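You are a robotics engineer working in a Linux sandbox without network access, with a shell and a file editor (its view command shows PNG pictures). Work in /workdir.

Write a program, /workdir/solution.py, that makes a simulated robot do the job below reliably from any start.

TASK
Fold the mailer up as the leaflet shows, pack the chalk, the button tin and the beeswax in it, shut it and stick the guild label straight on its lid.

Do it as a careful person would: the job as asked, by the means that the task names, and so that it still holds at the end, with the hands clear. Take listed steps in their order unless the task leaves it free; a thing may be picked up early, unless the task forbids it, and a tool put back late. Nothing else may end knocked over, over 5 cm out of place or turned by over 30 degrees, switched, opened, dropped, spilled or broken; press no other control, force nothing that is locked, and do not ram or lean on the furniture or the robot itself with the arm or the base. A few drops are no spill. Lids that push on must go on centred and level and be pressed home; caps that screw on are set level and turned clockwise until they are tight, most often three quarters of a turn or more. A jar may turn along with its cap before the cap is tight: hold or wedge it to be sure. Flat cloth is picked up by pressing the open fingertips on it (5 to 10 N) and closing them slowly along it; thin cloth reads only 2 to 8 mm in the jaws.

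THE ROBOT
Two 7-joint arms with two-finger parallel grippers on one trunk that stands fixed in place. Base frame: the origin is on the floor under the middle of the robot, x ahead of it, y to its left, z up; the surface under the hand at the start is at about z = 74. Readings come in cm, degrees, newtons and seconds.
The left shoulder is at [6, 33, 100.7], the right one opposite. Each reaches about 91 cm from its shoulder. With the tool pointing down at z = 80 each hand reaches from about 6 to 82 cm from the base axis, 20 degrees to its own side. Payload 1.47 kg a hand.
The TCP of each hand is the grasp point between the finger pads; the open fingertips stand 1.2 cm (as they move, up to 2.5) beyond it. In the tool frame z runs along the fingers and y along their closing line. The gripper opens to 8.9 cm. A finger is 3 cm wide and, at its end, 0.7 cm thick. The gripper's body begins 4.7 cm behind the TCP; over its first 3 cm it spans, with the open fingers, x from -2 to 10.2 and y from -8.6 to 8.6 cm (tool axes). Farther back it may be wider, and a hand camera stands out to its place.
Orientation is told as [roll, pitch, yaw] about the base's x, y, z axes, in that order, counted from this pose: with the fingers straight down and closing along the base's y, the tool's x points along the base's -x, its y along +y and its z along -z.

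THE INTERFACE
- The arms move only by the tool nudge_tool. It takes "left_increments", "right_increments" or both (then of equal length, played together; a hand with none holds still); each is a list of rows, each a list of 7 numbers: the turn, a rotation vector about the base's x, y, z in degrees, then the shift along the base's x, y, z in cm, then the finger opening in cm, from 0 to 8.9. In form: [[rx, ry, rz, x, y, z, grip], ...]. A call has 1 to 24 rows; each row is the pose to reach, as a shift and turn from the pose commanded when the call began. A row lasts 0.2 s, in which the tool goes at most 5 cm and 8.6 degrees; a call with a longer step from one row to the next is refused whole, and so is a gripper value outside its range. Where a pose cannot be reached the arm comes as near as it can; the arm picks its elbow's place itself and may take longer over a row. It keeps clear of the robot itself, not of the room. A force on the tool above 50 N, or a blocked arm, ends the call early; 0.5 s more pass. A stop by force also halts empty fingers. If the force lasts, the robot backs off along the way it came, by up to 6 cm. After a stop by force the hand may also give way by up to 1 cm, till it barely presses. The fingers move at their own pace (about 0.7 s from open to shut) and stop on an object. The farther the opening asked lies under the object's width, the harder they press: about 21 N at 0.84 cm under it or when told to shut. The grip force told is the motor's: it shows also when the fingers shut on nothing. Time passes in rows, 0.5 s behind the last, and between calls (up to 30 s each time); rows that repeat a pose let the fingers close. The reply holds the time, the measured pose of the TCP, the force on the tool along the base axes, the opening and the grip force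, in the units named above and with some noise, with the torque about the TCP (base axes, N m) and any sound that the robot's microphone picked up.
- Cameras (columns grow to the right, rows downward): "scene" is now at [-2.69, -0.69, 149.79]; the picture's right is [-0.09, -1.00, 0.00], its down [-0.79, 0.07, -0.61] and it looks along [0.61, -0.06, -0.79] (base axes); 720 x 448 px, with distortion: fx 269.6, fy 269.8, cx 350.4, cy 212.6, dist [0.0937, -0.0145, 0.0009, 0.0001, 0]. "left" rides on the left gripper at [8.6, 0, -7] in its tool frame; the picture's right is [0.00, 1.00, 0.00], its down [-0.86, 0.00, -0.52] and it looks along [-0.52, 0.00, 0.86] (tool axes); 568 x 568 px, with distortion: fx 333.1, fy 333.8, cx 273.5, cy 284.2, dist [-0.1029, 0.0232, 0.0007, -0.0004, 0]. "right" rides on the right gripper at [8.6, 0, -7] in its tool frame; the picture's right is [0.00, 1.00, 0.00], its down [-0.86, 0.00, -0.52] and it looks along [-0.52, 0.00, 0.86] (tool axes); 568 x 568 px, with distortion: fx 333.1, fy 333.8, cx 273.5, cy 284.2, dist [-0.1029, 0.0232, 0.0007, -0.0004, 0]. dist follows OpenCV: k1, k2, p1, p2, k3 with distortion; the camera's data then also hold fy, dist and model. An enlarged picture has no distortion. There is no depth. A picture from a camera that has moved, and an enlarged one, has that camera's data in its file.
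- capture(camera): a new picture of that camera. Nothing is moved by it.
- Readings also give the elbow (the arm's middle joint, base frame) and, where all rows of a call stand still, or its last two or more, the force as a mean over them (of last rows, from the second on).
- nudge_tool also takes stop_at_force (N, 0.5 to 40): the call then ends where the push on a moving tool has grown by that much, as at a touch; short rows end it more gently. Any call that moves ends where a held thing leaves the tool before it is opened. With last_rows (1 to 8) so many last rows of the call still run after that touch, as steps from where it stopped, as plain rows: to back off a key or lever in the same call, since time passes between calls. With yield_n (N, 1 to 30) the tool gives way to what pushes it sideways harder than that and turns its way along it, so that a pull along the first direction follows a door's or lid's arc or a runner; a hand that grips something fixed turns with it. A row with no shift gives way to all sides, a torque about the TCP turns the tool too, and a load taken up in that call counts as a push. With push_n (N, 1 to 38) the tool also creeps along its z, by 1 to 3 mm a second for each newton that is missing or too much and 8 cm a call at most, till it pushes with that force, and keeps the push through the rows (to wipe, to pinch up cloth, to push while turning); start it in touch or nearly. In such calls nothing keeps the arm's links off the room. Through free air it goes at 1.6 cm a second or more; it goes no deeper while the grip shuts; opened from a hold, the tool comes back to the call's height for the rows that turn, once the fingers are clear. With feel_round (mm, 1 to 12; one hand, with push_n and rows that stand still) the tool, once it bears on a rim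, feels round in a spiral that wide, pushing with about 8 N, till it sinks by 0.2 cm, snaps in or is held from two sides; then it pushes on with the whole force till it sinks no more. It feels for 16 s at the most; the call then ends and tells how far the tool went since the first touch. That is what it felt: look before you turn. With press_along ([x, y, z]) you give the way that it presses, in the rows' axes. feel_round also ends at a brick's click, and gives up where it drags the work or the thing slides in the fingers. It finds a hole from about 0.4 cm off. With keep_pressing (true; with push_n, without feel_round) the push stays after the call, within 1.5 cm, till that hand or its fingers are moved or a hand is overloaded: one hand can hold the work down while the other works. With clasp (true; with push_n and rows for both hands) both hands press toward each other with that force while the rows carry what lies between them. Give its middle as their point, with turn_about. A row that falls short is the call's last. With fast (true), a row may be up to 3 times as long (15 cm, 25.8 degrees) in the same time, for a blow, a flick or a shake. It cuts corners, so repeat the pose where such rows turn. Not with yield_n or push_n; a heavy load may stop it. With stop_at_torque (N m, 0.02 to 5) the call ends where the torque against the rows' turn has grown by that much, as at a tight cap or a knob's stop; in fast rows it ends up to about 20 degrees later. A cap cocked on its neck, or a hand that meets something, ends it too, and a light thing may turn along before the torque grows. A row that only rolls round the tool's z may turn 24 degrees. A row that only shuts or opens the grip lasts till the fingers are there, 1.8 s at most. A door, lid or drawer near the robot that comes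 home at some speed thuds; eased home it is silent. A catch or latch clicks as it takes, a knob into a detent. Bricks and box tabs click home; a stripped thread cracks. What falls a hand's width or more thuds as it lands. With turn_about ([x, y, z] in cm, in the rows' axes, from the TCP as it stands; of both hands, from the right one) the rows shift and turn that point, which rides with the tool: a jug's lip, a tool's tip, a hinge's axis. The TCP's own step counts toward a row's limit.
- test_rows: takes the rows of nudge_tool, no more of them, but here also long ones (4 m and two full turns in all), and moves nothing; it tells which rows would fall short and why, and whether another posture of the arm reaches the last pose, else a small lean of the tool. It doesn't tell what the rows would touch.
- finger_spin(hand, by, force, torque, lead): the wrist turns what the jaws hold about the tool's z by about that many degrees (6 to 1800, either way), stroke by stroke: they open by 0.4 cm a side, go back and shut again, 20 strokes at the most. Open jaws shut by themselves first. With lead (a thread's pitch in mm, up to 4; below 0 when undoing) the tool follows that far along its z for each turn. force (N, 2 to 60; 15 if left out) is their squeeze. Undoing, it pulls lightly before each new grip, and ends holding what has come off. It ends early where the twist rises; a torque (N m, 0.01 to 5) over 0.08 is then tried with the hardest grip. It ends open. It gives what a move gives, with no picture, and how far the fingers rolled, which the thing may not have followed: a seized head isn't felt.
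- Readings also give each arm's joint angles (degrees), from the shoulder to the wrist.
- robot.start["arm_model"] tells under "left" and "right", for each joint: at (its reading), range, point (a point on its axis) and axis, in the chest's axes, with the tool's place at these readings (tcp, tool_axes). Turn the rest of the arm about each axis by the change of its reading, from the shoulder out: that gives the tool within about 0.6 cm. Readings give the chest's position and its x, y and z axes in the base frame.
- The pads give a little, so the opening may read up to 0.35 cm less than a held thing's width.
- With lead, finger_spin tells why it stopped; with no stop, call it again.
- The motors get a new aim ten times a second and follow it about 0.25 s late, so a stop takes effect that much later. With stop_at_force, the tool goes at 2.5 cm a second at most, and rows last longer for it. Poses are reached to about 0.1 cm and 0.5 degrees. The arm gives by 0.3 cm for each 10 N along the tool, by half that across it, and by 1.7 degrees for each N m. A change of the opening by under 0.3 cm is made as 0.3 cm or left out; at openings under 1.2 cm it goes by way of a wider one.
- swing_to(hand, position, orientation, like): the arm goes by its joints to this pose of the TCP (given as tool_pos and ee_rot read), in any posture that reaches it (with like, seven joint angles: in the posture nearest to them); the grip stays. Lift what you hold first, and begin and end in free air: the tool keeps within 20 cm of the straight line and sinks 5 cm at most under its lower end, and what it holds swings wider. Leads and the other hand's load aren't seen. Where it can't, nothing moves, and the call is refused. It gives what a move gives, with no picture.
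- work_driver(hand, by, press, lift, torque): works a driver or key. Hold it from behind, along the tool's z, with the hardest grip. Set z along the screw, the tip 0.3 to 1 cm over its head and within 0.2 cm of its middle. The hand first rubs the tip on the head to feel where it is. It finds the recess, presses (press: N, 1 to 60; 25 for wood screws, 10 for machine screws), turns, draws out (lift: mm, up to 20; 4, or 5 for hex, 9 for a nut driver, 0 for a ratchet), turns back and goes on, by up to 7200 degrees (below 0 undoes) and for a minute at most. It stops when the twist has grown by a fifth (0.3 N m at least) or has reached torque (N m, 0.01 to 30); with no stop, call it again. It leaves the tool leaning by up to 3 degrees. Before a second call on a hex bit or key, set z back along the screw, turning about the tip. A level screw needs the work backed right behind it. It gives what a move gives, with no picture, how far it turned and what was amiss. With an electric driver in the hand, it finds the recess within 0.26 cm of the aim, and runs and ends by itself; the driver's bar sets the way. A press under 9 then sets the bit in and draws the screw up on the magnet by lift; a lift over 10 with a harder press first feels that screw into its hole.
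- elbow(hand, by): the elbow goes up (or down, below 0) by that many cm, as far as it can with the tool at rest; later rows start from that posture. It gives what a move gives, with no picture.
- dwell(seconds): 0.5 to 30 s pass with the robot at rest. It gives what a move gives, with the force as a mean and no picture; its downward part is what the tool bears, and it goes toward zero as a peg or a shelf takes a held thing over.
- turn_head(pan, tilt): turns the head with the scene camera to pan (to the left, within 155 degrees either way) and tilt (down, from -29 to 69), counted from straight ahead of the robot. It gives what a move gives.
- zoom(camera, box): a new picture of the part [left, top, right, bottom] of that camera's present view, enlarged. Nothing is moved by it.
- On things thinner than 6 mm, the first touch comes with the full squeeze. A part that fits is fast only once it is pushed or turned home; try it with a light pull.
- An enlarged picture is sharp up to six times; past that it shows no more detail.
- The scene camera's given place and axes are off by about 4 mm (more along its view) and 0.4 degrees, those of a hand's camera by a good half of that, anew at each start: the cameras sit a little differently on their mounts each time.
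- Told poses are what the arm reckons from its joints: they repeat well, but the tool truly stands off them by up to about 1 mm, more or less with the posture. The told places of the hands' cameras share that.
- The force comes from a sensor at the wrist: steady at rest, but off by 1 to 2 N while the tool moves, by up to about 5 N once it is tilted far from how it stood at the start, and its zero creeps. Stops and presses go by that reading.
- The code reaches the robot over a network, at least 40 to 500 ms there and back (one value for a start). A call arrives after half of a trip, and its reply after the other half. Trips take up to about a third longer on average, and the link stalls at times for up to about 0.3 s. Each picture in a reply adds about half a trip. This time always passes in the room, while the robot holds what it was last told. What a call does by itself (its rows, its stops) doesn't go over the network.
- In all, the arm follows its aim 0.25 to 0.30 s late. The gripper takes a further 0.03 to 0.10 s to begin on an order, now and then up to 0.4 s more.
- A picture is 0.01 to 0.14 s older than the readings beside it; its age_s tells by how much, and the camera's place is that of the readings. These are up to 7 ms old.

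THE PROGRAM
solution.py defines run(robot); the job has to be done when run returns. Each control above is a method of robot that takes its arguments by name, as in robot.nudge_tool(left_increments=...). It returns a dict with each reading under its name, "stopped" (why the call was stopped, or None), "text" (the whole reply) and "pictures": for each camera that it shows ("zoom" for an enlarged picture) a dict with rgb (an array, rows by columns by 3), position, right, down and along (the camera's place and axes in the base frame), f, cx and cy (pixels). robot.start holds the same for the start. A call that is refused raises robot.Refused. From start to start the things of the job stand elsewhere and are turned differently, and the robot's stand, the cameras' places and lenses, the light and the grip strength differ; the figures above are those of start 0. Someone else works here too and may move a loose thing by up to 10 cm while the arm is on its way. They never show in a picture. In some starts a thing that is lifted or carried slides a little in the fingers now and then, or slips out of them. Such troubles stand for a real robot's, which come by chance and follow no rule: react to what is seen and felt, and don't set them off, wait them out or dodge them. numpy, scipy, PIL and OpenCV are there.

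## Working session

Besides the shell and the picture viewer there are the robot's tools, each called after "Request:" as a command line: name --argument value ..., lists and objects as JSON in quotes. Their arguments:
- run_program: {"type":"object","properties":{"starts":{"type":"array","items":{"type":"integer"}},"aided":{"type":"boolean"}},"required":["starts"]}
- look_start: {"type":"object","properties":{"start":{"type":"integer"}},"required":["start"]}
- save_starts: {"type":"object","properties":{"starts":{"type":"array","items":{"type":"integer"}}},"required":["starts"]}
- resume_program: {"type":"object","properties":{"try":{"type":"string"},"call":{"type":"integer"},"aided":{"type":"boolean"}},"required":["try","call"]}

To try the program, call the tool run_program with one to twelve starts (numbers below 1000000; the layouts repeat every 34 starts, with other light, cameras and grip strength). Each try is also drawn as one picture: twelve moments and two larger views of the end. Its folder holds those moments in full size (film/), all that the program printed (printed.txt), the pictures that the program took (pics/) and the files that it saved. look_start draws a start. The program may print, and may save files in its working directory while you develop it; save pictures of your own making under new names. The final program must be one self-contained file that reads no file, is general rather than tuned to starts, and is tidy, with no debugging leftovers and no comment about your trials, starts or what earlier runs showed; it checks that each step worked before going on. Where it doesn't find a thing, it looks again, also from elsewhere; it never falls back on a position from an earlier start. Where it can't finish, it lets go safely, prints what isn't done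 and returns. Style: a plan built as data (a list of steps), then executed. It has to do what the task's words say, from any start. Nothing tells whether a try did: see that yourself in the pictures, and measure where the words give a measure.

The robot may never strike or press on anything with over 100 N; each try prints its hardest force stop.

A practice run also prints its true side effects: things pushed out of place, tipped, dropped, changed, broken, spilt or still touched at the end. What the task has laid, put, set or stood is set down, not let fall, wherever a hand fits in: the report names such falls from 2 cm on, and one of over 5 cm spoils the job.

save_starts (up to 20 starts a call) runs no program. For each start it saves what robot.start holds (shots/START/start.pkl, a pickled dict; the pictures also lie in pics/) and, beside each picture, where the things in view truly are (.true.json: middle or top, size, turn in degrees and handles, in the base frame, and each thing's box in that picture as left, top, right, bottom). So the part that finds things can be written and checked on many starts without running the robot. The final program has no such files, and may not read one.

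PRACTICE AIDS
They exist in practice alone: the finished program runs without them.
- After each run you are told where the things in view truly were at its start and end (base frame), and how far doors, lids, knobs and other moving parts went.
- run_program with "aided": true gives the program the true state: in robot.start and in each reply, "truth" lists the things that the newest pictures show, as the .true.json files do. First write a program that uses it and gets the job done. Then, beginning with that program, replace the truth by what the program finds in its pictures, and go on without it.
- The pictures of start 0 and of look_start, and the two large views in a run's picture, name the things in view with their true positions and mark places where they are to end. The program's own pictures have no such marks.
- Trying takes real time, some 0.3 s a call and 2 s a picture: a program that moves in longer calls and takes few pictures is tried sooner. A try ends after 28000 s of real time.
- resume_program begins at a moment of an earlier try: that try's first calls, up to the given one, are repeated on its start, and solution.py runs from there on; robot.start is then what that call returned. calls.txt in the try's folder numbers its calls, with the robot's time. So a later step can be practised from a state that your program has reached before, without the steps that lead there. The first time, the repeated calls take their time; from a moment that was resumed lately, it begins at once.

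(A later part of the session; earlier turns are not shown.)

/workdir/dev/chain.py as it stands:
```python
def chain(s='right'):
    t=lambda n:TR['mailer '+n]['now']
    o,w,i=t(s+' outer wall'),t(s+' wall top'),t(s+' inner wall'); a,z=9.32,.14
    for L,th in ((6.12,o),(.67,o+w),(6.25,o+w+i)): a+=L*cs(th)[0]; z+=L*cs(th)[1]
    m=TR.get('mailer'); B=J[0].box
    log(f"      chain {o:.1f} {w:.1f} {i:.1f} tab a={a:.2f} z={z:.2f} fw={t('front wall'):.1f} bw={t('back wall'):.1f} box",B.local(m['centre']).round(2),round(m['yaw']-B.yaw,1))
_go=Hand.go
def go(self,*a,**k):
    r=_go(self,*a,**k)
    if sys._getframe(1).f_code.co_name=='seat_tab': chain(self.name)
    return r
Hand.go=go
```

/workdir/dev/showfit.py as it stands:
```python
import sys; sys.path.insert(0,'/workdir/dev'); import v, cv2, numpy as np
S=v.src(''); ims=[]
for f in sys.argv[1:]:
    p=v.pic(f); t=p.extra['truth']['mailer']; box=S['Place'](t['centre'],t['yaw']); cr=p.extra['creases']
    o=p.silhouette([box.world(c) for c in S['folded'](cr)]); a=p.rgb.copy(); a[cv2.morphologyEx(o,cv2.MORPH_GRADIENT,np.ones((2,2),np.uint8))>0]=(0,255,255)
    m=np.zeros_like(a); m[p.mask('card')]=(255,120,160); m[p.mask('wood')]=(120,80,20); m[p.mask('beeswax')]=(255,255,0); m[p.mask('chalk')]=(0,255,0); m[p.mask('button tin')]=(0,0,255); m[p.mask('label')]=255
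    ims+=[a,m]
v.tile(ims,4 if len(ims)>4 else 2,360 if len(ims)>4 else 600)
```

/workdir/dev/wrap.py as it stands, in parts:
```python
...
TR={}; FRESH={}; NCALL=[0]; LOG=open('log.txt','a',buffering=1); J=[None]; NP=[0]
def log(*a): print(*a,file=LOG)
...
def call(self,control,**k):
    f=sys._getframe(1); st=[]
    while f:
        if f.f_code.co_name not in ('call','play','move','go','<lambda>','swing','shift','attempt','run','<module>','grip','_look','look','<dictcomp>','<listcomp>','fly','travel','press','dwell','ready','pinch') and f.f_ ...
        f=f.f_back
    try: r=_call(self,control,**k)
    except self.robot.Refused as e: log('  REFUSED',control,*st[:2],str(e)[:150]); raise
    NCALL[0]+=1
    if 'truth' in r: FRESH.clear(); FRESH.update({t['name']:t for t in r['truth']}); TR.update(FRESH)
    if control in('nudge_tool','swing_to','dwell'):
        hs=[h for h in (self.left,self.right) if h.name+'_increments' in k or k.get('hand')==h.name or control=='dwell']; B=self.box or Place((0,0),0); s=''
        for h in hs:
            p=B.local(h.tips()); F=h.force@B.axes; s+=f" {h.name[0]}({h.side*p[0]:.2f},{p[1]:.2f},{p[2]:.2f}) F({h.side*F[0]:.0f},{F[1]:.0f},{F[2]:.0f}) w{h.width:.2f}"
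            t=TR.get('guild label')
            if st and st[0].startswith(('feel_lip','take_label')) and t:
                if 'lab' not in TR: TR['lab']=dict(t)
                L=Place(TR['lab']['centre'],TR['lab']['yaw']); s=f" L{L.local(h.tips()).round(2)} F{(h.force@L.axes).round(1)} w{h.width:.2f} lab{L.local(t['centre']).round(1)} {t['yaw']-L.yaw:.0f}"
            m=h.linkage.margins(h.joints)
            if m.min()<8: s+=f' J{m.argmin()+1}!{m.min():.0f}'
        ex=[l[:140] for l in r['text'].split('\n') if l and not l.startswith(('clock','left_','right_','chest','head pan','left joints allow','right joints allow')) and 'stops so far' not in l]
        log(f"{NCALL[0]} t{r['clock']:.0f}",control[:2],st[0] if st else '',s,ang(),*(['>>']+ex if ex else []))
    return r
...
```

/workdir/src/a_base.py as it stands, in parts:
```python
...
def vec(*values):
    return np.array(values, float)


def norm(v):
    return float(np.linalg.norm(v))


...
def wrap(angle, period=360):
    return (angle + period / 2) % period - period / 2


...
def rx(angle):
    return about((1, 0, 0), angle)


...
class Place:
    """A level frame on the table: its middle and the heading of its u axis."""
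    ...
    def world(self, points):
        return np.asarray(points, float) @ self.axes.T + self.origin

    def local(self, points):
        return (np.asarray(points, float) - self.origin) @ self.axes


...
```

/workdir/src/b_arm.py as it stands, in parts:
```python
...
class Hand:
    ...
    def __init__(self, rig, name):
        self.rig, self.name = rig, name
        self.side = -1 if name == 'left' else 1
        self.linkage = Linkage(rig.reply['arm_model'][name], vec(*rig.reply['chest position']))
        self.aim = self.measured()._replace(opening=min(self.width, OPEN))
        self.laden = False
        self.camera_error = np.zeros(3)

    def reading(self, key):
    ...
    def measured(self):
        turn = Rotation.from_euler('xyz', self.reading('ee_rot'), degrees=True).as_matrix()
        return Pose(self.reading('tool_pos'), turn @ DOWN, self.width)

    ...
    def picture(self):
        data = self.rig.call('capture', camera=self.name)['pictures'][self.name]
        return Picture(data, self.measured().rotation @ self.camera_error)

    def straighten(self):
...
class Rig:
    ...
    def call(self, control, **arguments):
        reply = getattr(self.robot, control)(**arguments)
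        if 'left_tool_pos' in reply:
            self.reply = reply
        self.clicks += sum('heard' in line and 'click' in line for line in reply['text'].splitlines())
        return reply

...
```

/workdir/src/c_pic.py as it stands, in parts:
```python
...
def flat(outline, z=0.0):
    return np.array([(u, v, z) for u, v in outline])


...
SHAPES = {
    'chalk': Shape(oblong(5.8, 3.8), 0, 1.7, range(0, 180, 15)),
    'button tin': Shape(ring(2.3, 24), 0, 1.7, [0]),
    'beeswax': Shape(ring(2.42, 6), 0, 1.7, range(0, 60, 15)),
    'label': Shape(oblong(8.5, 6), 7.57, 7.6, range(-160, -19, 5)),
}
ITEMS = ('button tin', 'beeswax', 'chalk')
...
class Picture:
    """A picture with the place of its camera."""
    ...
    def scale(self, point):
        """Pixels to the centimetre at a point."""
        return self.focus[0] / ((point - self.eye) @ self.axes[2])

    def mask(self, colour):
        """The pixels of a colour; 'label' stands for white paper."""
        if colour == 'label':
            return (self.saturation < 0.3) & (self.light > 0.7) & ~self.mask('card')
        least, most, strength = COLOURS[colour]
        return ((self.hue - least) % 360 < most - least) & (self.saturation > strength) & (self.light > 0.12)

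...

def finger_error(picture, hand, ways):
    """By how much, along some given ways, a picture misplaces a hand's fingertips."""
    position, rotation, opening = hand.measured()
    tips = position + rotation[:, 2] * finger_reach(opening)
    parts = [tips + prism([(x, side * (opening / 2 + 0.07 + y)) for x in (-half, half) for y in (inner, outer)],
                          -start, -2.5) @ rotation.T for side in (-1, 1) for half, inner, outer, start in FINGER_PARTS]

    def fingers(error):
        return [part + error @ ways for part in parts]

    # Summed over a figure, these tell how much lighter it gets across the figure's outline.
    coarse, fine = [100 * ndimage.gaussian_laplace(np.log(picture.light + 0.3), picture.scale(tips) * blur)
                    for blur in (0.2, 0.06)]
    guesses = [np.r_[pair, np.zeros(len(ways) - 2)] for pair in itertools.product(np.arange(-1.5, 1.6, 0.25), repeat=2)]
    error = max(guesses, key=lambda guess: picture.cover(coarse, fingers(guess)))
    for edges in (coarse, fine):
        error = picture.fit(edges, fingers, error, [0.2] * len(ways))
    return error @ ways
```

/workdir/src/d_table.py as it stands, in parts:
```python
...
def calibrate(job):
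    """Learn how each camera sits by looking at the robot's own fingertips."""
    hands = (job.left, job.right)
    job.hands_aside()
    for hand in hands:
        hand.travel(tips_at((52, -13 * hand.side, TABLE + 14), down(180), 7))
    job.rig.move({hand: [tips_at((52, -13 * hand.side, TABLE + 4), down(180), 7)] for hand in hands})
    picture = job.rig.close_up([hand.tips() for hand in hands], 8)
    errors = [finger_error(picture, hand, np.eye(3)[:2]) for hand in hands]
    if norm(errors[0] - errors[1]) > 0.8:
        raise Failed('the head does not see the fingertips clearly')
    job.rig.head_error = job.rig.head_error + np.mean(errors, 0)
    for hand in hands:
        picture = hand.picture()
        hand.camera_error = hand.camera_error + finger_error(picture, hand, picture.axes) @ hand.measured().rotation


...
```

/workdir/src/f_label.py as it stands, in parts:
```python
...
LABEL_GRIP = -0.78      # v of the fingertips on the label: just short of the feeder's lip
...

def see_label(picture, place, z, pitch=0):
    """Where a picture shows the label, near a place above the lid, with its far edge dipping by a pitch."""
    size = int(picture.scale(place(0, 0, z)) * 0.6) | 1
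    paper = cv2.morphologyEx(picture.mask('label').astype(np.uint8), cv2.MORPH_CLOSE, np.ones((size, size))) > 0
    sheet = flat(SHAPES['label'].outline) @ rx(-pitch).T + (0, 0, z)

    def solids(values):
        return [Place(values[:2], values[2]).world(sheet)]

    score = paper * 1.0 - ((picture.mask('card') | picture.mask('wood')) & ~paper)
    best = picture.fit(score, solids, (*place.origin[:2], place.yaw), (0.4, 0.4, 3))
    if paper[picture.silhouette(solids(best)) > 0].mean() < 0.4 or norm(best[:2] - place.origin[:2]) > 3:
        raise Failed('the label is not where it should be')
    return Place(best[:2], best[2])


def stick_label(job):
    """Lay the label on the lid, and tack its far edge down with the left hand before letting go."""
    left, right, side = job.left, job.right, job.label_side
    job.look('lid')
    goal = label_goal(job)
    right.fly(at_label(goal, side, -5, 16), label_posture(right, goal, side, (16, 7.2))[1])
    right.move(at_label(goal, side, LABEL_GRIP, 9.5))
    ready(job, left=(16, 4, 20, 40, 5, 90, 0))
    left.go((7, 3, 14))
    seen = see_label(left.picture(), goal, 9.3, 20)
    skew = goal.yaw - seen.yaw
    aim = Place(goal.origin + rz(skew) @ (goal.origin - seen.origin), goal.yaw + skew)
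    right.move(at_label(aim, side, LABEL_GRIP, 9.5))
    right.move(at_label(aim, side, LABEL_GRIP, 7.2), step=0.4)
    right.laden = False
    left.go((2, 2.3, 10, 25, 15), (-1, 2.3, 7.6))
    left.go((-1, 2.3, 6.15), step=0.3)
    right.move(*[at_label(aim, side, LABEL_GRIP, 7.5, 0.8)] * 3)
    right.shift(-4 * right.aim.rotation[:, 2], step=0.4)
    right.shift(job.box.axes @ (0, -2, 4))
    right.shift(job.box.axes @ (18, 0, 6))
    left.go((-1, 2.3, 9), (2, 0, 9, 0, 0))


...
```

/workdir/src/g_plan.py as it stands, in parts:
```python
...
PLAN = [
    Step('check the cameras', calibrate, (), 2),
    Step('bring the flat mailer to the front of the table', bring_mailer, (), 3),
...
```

```bash
cd /workdir; dev/lg 073; ls runs/073*/p*.pkl
```

```text
== 17 stick the label on the lid call 329
 see mailer: err [-0.2 -0.08] -0.1 [44.3  0.72] -89.1 {'lid': 90} misfit 0.0 | lfe=89 lwt=93 lid=90 rfe=89 riw=97 rlw=92 row=90 rwt=82
 REFUSED swing_to stick_label:5 it found no way there; nothing moved
 REFUSED swing_to stick_label:5 it found no way there; nothing moved
331 t713 sw stick_label:5 r(22.86,8.76,15.05) w0.03 bw=91 fw=89 liw=86 llw=89 low=90 tf=89
 REFUSED swing_to stick_label:5 it found no way there; nothing moved
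 REFUSED swing_to stick_label:5 it found no way there; nothing moved
 REFUSED swing_to stick_label:5 it found no way there; nothing moved
332 t716 sw stick_label:5 r(12.16,5.75,15.20) F(1,0,0) w0.03
333 t719 sw stick_label:5 r(1.00,-4.90,16.01) w0.03
334 t720 stick_label:6 r(0.94,-0.60,9.46) F(1,0,-1) w0.03
335 t722 sw stick_label:7 l(15.94,4.03,20.00) F(0,1,-1) w2.97
336 t724 stick_label:7 l(16.01,3.99,20.05) w0.00
337 t725 stick_label:8 l(6.99,3.03,14.09) w0.00
 see held label: err [-0.21 -0.62] 1.8 [81.0, 84.7] box yaw -89.1 label -86.2 [ 1.64 -0.24 0. ]
339 t727 stick_label:12 r(0.31,-0.18,9.49) w0.03
340 t730 stick_label:13 r(0.35,-0.23,7.21) w0.03
341 t732 stick_label:15 l(-1.07,2.24,7.62) F(0,0,-1) w0.00
342 t734 stick_label:16 l(-1.06,2.30,6.91) F(4,-5,13) w0.00 lid=92
343 t735 stick_label:17 r(0.33,-0.27,7.52) w0.81
344 t738 stick_label:18 r(0.17,-3.67,9.49) F(0,0,-1) w0.81
345 t740 stick_label:19 r(0.17,-5.69,13.47) w0.81
346 t742 stick_label:20 r(18.22,-5.69,19.48) w0.81 J4!6
347 t744 stick_label:21 l(1.98,0.02,9.06) F(0,0,-1) w0.00
== 18 press the label down call 347
348 t745 rub_label_down:3 l(-1.03,2.13,6.56) w0.00
349 t747 rub_label_down:4 l(-1.13,2.28,6.23) F(2,-2,9) w0.00
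350 t749 rub_label_down:5 l(-0.89,2.04,6.90) w0.00
351 t750 rub_label_down:3 l(-1.00,0.12,6.53) w0.00
352 t752 rub_label_down:4 l(-1.09,0.22,6.14) F(2,-2,10) w0.00
353 t753 rub_label_down:5 l(-0.88,-0.02,6.95) F(0,0,-1) w0.00
354 t755 rub_label_down:3 l(-1.03,-1.78,6.46) w0.00
355 t757 rub_label_down:4 l(-1.04,-1.73,6.04) F(3,-3,11) w0.00
356 t758 rub_label_down:5 l(-0.93,-1.96,6.92) w0.00
357 t760 rub_label_down:3 l(1.77,2.20,6.61) w0.00
358 t762 rub_label_down:4 l(1.67,2.28,6.21) F(2,-2,10) w0.00
359 t763 rub_label_down:5 l(1.89,2.05,6.85) F(0,0,-1) w0.00
360 t764 rub_label_down:3 l(1.83,0.15,6.57) w0.00
361 t766 rub_label_down:4 l(1.70,0.29,6.13) F(2,-3,10) w0.00
362 t767 rub_label_down:5 l(1.93,0.01,6.87) F(0,0,-1) w0.00
363 t769 rub_label_down:3 l(1.79,-1.82,6.56) w0.00
364 t771 rub_label_down:4 l(1.70,-1.76,6.04) F(2,-3,11) w0.00
365 t772 rub_label_down:5 l(1.93,-1.96,6.84) F(0,0,-1) w0.00
366 t774 rub_label_down:3 l(-3.89,2.20,6.50) w0.00
367 t776 rub_label_down:4 l(-3.94,2.26,6.20) F(2,-3,11) w0.00
368 t777 rub_label_down:5 l(-3.70,2.02,6.86) F(0,0,-1) w0.00
369 t778 rub_label_down:3 l(-3.80,0.16,6.54) F(0,0,-1) w0.00
370 t780 rub_label_down:4 l(-3.88,0.26,6.11) F(2,-2,10) w0.00
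371 t782 rub_label_down:5 l(-3.67,0.00,6.88) w0.00
372 t783 rub_label_down:3 l(-3.83,-1.81,6.57) F(0,0,-1) w0.00
373 t785 rub_label_down:4 l(-3.92,-1.72,6.04) F(3,-3,10) w0.00
374 t786 rub_label_down:5 l(-3.71,-2.04,6.86) F(0,0,-1) w0.00
375 t788 hands_aside:5 l(-3.69,-2.05,13.99) F(0,0,-1) w0.00
376 t791 sw hands_aside:6 l(43.41,-9.63,28.59) F(0,1,0) w0.00
377 t792 hands_aside:5 r(18.20,-5.67,19.52) F(0,0,-1) w0.81 J4!7
378 t796 sw hands_aside:6 r(44.56,-10.95,28.54) F(1,0,0) w0.81
 see mailer: err [-0.2 -0.05] 0.2 [44.9  0.25] -88.8 {'lid': 90} misfit 0.0 |
 see held label: err [-0.33 -0.1 ] 1.0 [80.0, 80.4] box yaw -88.8 label -91.0 [0.55 0.16 0. ]
runs/073_start2/p330_look.pkl
runs/073_start2/p338_stick_label.pkl
runs/073_start2/p379_look.pkl
runs/073_start2/p380_rub_label_down.pkl
```

```bash
cd /workdir; python3 dev/showfit.py runs/073_start2/p338*.pkl runs/073_start2/p380*.pkl
```

```text
(no output)
```

View /tmp/s.png

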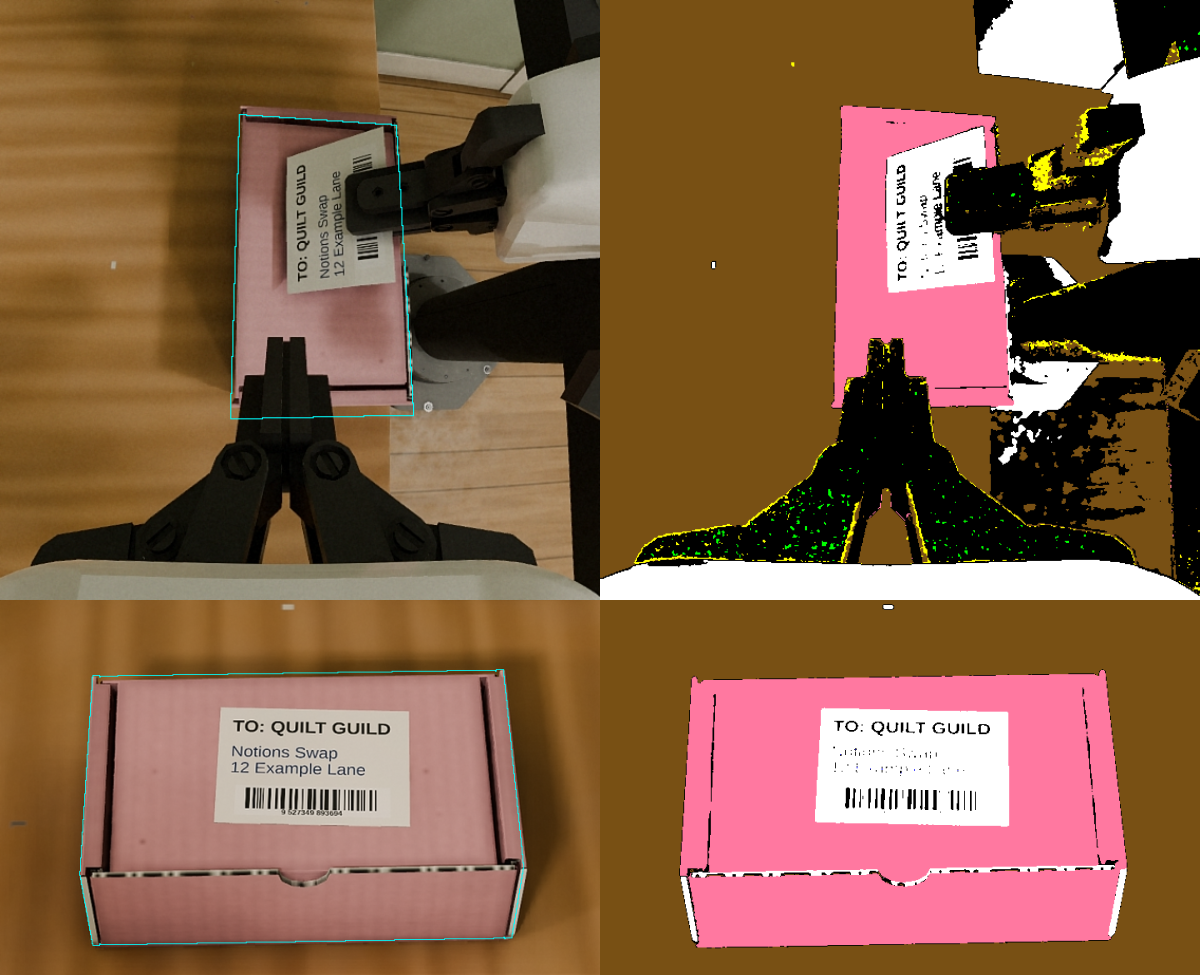

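```bash
cd /workdir; python3 - <<'E'
p='src/f_label.py'; s=open(p).read()
old=s[s.index('def see_label'):s.index("    if paper[picture.silhouette")]
new='''def see_label(picture, place, z, pitch=0):
    """Where a picture shows the label near a place; it is at z, and dips by about a pitch, where it was gripped."""
    size = int(picture.scale(place(0, 0, z)) * 0.6) | 1
    paper = cv2.morphologyEx(picture.mask('label').astype(np.uint8), cv2.MORPH_CLOSE, np.ones((size, size))) > 0
    sheet = flat(SHAPES['label'].outline) - (0, LABEL_GRIP, 0)

    def solids(values):
        return [Place(values[:2], values[2]).world(sheet @ rx(values[3]) + (0, LABEL_GRIP, z))]

    score = paper * 1.0 - ((picture.mask('card') | picture.mask('wood')) & ~paper)
    best = picture.fit(score, solids, (*place.origin[:2], place.yaw, pitch), (0.4, 0.4, 3, pitch / 5))
'''
s=s.replace(old,new).replace("goal, 9.3, 20)","goal, 9.5, 30)").replace("left.go((7, 3, 14))","left.go((5, 3.5, 15))")
open(p,'w').write(s)
p='dev/wrap.py'; s=open(p).read()
s=s.replace("    if 'truth' in r: FRESH.clear();","""    for t in r.get('truth',[]):
        o=TR.get(t['name'])
        if o and t['name'] in ('mailer','label feeder',*ITEMS) and norm(vec(*o['centre'])-t['centre'])>1.5: log('  MOVED',t['name'],o['centre'],o['yaw'],'>',t['centre'],t['yaw'])
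    if 'truth' in r: FRESH.clear();""")
open(p,'w').write(s)
E
python3 - <<'E'
import sys; sys.path.insert(0,'/workdir/dev'); import v
S=v.src(''); p=v.pic('/workdir/runs/073_start2/p338*'); o,y=p.extra['box']; B=S['Place'](o,y); g=S['Place'](B(1,.15),y)
f=S['Picture'].fit
def fit(*a): r=f(*a); print(r); return r
S['Picture'].fit=fit
r=S['see_label'](p,g,9.5,30); print(B.local(r.origin),r.yaw,p.extra['truth']['guild label'])
E
dev/dry 2 17 19; dev/mk dev/chain.py
```

```text
[ 44.46634165  -0.92241188 -88.5         35.625     ]
[1.64991299 0.13936487 0.        ] -88.5 {'name': 'guild label', 'centre': [44.3, -0.3, 82.9], 'size': [8.5, 6.0, 0.0], 'yaw': -88.0, 'tilt': 35, 'foot_top_z': [81.0, 84.7]}
built
numpy/linalg/_linalg.py:2431: RuntimeWarning: invalid value encountered in det
  r = _umath_linalg.det(a, signature=signature)
Traceback (most recent call last):
  File "/workdir/dev/dry", line 94, in <module>
    for i in ([L] if isinstance(L,int) else L): f=one(i,int(sys.argv[2]),int(sys.argv[3]))
                                                  ~~~^^^^^^^^^^^^^^^^^^^^^^^^^^^^^^^^^^^^^
  File "/workdir/dev/dry", line 83, in one
    try: step.action(job,*step.arguments)
         ~~~~~~~~~~~^^^^^^^^^^^^^^^^^^^^^
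  File "/workdir/src/f_label.py", line 107, in stick_label
    right.fly(at_label(goal, side, -5, 16), label_posture(right, goal, side, (16, 7.2))[1])
                                            ~~~~~~~~~~~~~^^^^^^^^^^^^^^^^^^^^^^^^^^^^^^
  File "/workdir/src/f_label.py", line 20, in label_posture
    for cost, joints in hand.linkage.postures(at_label(place, side, -5, heights[0])):
                        ~~~~~~~~~~~~~~~~~~~~~^^^^^^^^^^^^^^^^^^^^^^^^^^^^^^^^^^^^^^^
  File "/workdir/src/b_arm.py", line 56, in postures
    joints = self.solve(pose, (*shoulder, 125, *wrist, 0))
  File "/workdir/src/b_arm.py", line 31, in solve
    error = np.r_[(pose.position - tcp) / 30, np.radians(rotvec(pose.rotation @ tool.T))]
                                                         ~~~~~~^^^^^^^^^^^^^^^^^^^^^^^^
  File "/workdir/src/a_base.py", line 70, in rotvec
    return Rotation.from_matrix(rotation).as_rotvec(degrees=True)
           ~~~~~~~~~~~~~~~~~~~~^^^^^^^^^^
  File "scipy/spatial/transform/_rotation.pyx", line 1159, in scipy.spatial.transform._rotation.Rotation.from_matrix
numpy.linalg.LinAlgError: SVD did not converge
```

```bash
cd /workdir; dev/dry 2 16 19; grep -H fingers runs/06[5-7]*/log.txt | awk -F'[/:]' '{a[$2]=a[$2] $4} END{for(k in a) print k,a[k]}' | sed 's/fingers//g'; python3 - <<'E'
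import sys,glob,pickle; sys.path.insert(0,'/workdir/dev'); import v, numpy as np
S=v.src('')
for f in sorted(glob.glob('/workdir/runs/06[5-7]*/p*_pick_up.pkl'))[:14]+sorted(glob.glob('/workdir/runs/070*/p*_pick_up.pkl')):
    p=v.pic(f); T=p.extra['truth']; out=''
    for n in S['ITEMS']:
        if n not in T: continue
        c=np.array(T[n]['centre']); 
        if np.linalg.norm(c-p.eye)>22: continue
        r=S['find_thing'](p,n,S['distances'](S['covered']([c+S['flat'](S['ring'](1,6))]))<5)
        if r: e=np.r_[r.origin[:2]-c[:2],0]; out+=f' {n} {(p.axes@e).round(2)}'
    print(f[14:34],out)
E
```

```text
2 bench [46.  2.] t 103 calls 70
   stick_label:117 hh(1.6, 'back', 'pad')
   stick_label:118 hh(1.5, 'back', 'pad')
   stick_label:119 hh(1.6, 'back', 'pad')
065_start4    [0.35 0.   0.  ]   [ 0.32 -0.25  0.  ]   [-0.19 -0.05  0.55]   [-0.07  0.05  0.27]
065_start33    [ 0.3  -0.68  0.  ]   [ 0.4  -0.78  0.  ]   [-0.22  0.05  0.22]   [-6.07  0.1   1.57]
065_start18    [0.58 0.32 0.  ]   [0.12 0.3  0.  ]   [-0.3  -0.03 -0.02]   [ 0.81 -0.11  3.68]
067_start1    [0.68 0.22 0.  ]   [ 0.8  -0.12  0.  ]   [ 0.06  0.07 -0.14]   [-0.22 -0.24  0.25]
067_start2    [0.59 0.18 0.  ]   [ 0.41 -0.04  0.  ]   [-0.06  0.02  0.38]   [0.17 0.21 0.62]
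066_start1    [0.72 0.23 0.  ]   [ 0.78 -0.11  0.  ]   [ 0.07  0.06 -0.17]   [-0.26 -0.3   0.26]
067_start14    [-0.19  1.04  0.  ]   [0.05 0.94 0.  ]   [-0.25 -0.2  -0.02]   [ 0.   -0.02  1.07]
066_start2    [0.55 0.14 0.  ]   [ 0.44 -0.05  0.  ]   [-0.03 -0.    0.37]   [0.16 0.18 0.55]
065_start2    [0.58 0.15 0.  ]   [ 0.5 -0.1  0. ]   [ 0.04 -0.03  0.41]   [0.22 0.2  0.8 ]
066_start14    [-0.19  1.02  0.  ]   [0.01 0.96 0.  ]   [-0.2  -0.21  0.34]   [ 0.04 -0.02  1.08]
065_start18/p022_pic  button tin [0.31 0.05 0.07]
065_start18/p035_pic  chalk [ 0.21 -0.01 -0.01]
065_start18/p048_pic  beeswax [0.21 0.09 0.07]
065_start18/p056_pic  beeswax [0.2  0.13 0.1 ]
065_start18/p064_pic  beeswax [0.27 0.09 0.07]
065_start18/p072_pic  beeswax [0.28 0.02 0.02]
065_start2/p024_pick  beeswax [-0.   -0.22 -0.18]
065_start2/p032_pick  beeswax [-0.03 -0.17 -0.14]
065_start2/p040_pick  beeswax [-0.08 -0.32 -0.26]
065_start33/p023_pic  button tin [ 0.05 -0.11 -0.09]
065_start33/p035_pic  beeswax [ 0.06 -0.11 -0.09]
065_start33/p043_pic  beeswax [ 0.11 -0.15 -0.12]
065_start33/p051_pic  beeswax [ 0.09 -0.15 -0.12]
065_start33/p059_pic  beeswax [ 0.11 -0.11 -0.09]
070_start2/p210_pick  button tin [ 0.07 -0.17 -0.21] beeswax [ 0.19 -0.18 -0.22]
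070_start2/p223_pick  beeswax [-0.06 -0.33 -0.41]
070_start2/p236_pick  chalk [-0.12 -0.43 -0.34]
```

```bash
cd /workdir; python3 - <<'E'
def sub(p,*pairs):
    s=open(p).read()
    for a,b in pairs:
        assert a in s,a
        s=s.replace(a,b)
    open(p,'w').write(s)
sub('src/b_arm.py',("        self.camera_error = np.zeros(3)\n",""),
 ("""        data = self.rig.call('capture', camera=self.name)['pictures'][self.name]
        return Picture(data, self.measured().rotation @ self.camera_error)
""","""        return Picture(self.rig.call('capture', camera=self.name)['pictures'][self.name])
"""))
sub('src/d_table.py',("""    for hand in hands:
        picture = hand.picture()
        hand.camera_error = hand.camera_error + finger_error(picture, hand, picture.axes) @ hand.measured().rotation
""",""),("finger_error(picture, hand, np.eye(3)[:2])","finger_error(picture, hand)"),
 ("Learn how each camera sits by looking","Learn how the head's camera sits by looking"))
sub('src/c_pic.py',("def finger_error(picture, hand, ways):","def finger_error(picture, hand):"),("By how much, along some given ways, a picture misplaces","By what level shift a picture misplaces"),
 ("part + error @ ways for","part + (*error, 0) for"),
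 ("""    guesses = [np.r_[pair, np.zeros(len(ways) - 2)] for pair in itertools.product(np.arange(-1.5, 1.6, 0.25), repeat=2)]
""","""    guesses = itertools.product(np.arange(-1.5, 1.6, 0.25), repeat=2)
"""),("[0.2] * len(ways))\n    return error @ ways","(0.2, 0.2))\n    return vec(*error, 0)"))
sub('src/g_plan.py',("check the cameras","check the head camera"))
E
cat > dev/sub.py <<'E'
def sub(p,*pairs):
    p='/workdir/src/'+p; s=open(p).read()
    for a,b in pairs:
        if isinstance(a,tuple): i=s.index(a[0]); a=s[i:s.index(a[1],i)] if a[1] else s[i:]
        assert a in s,a
        s=s.replace(a,b)
    open(p,'w').write(s)
E
dev/dry 2 0 2; dev/mk dev/chain.py
```

```text
2 bench [46.  2.] t 104 calls 60
  park chalk [75. 26.] > [72. 30.]
  park beeswax [65. 22.] > [64. 30.]
  slide (-1, 1) 53,2,-90 > 51,2,-90 > 49,2,-90
  slide (1, 1) 49,2,-90 > 46,2,-90 > 46,2,-90
built
```

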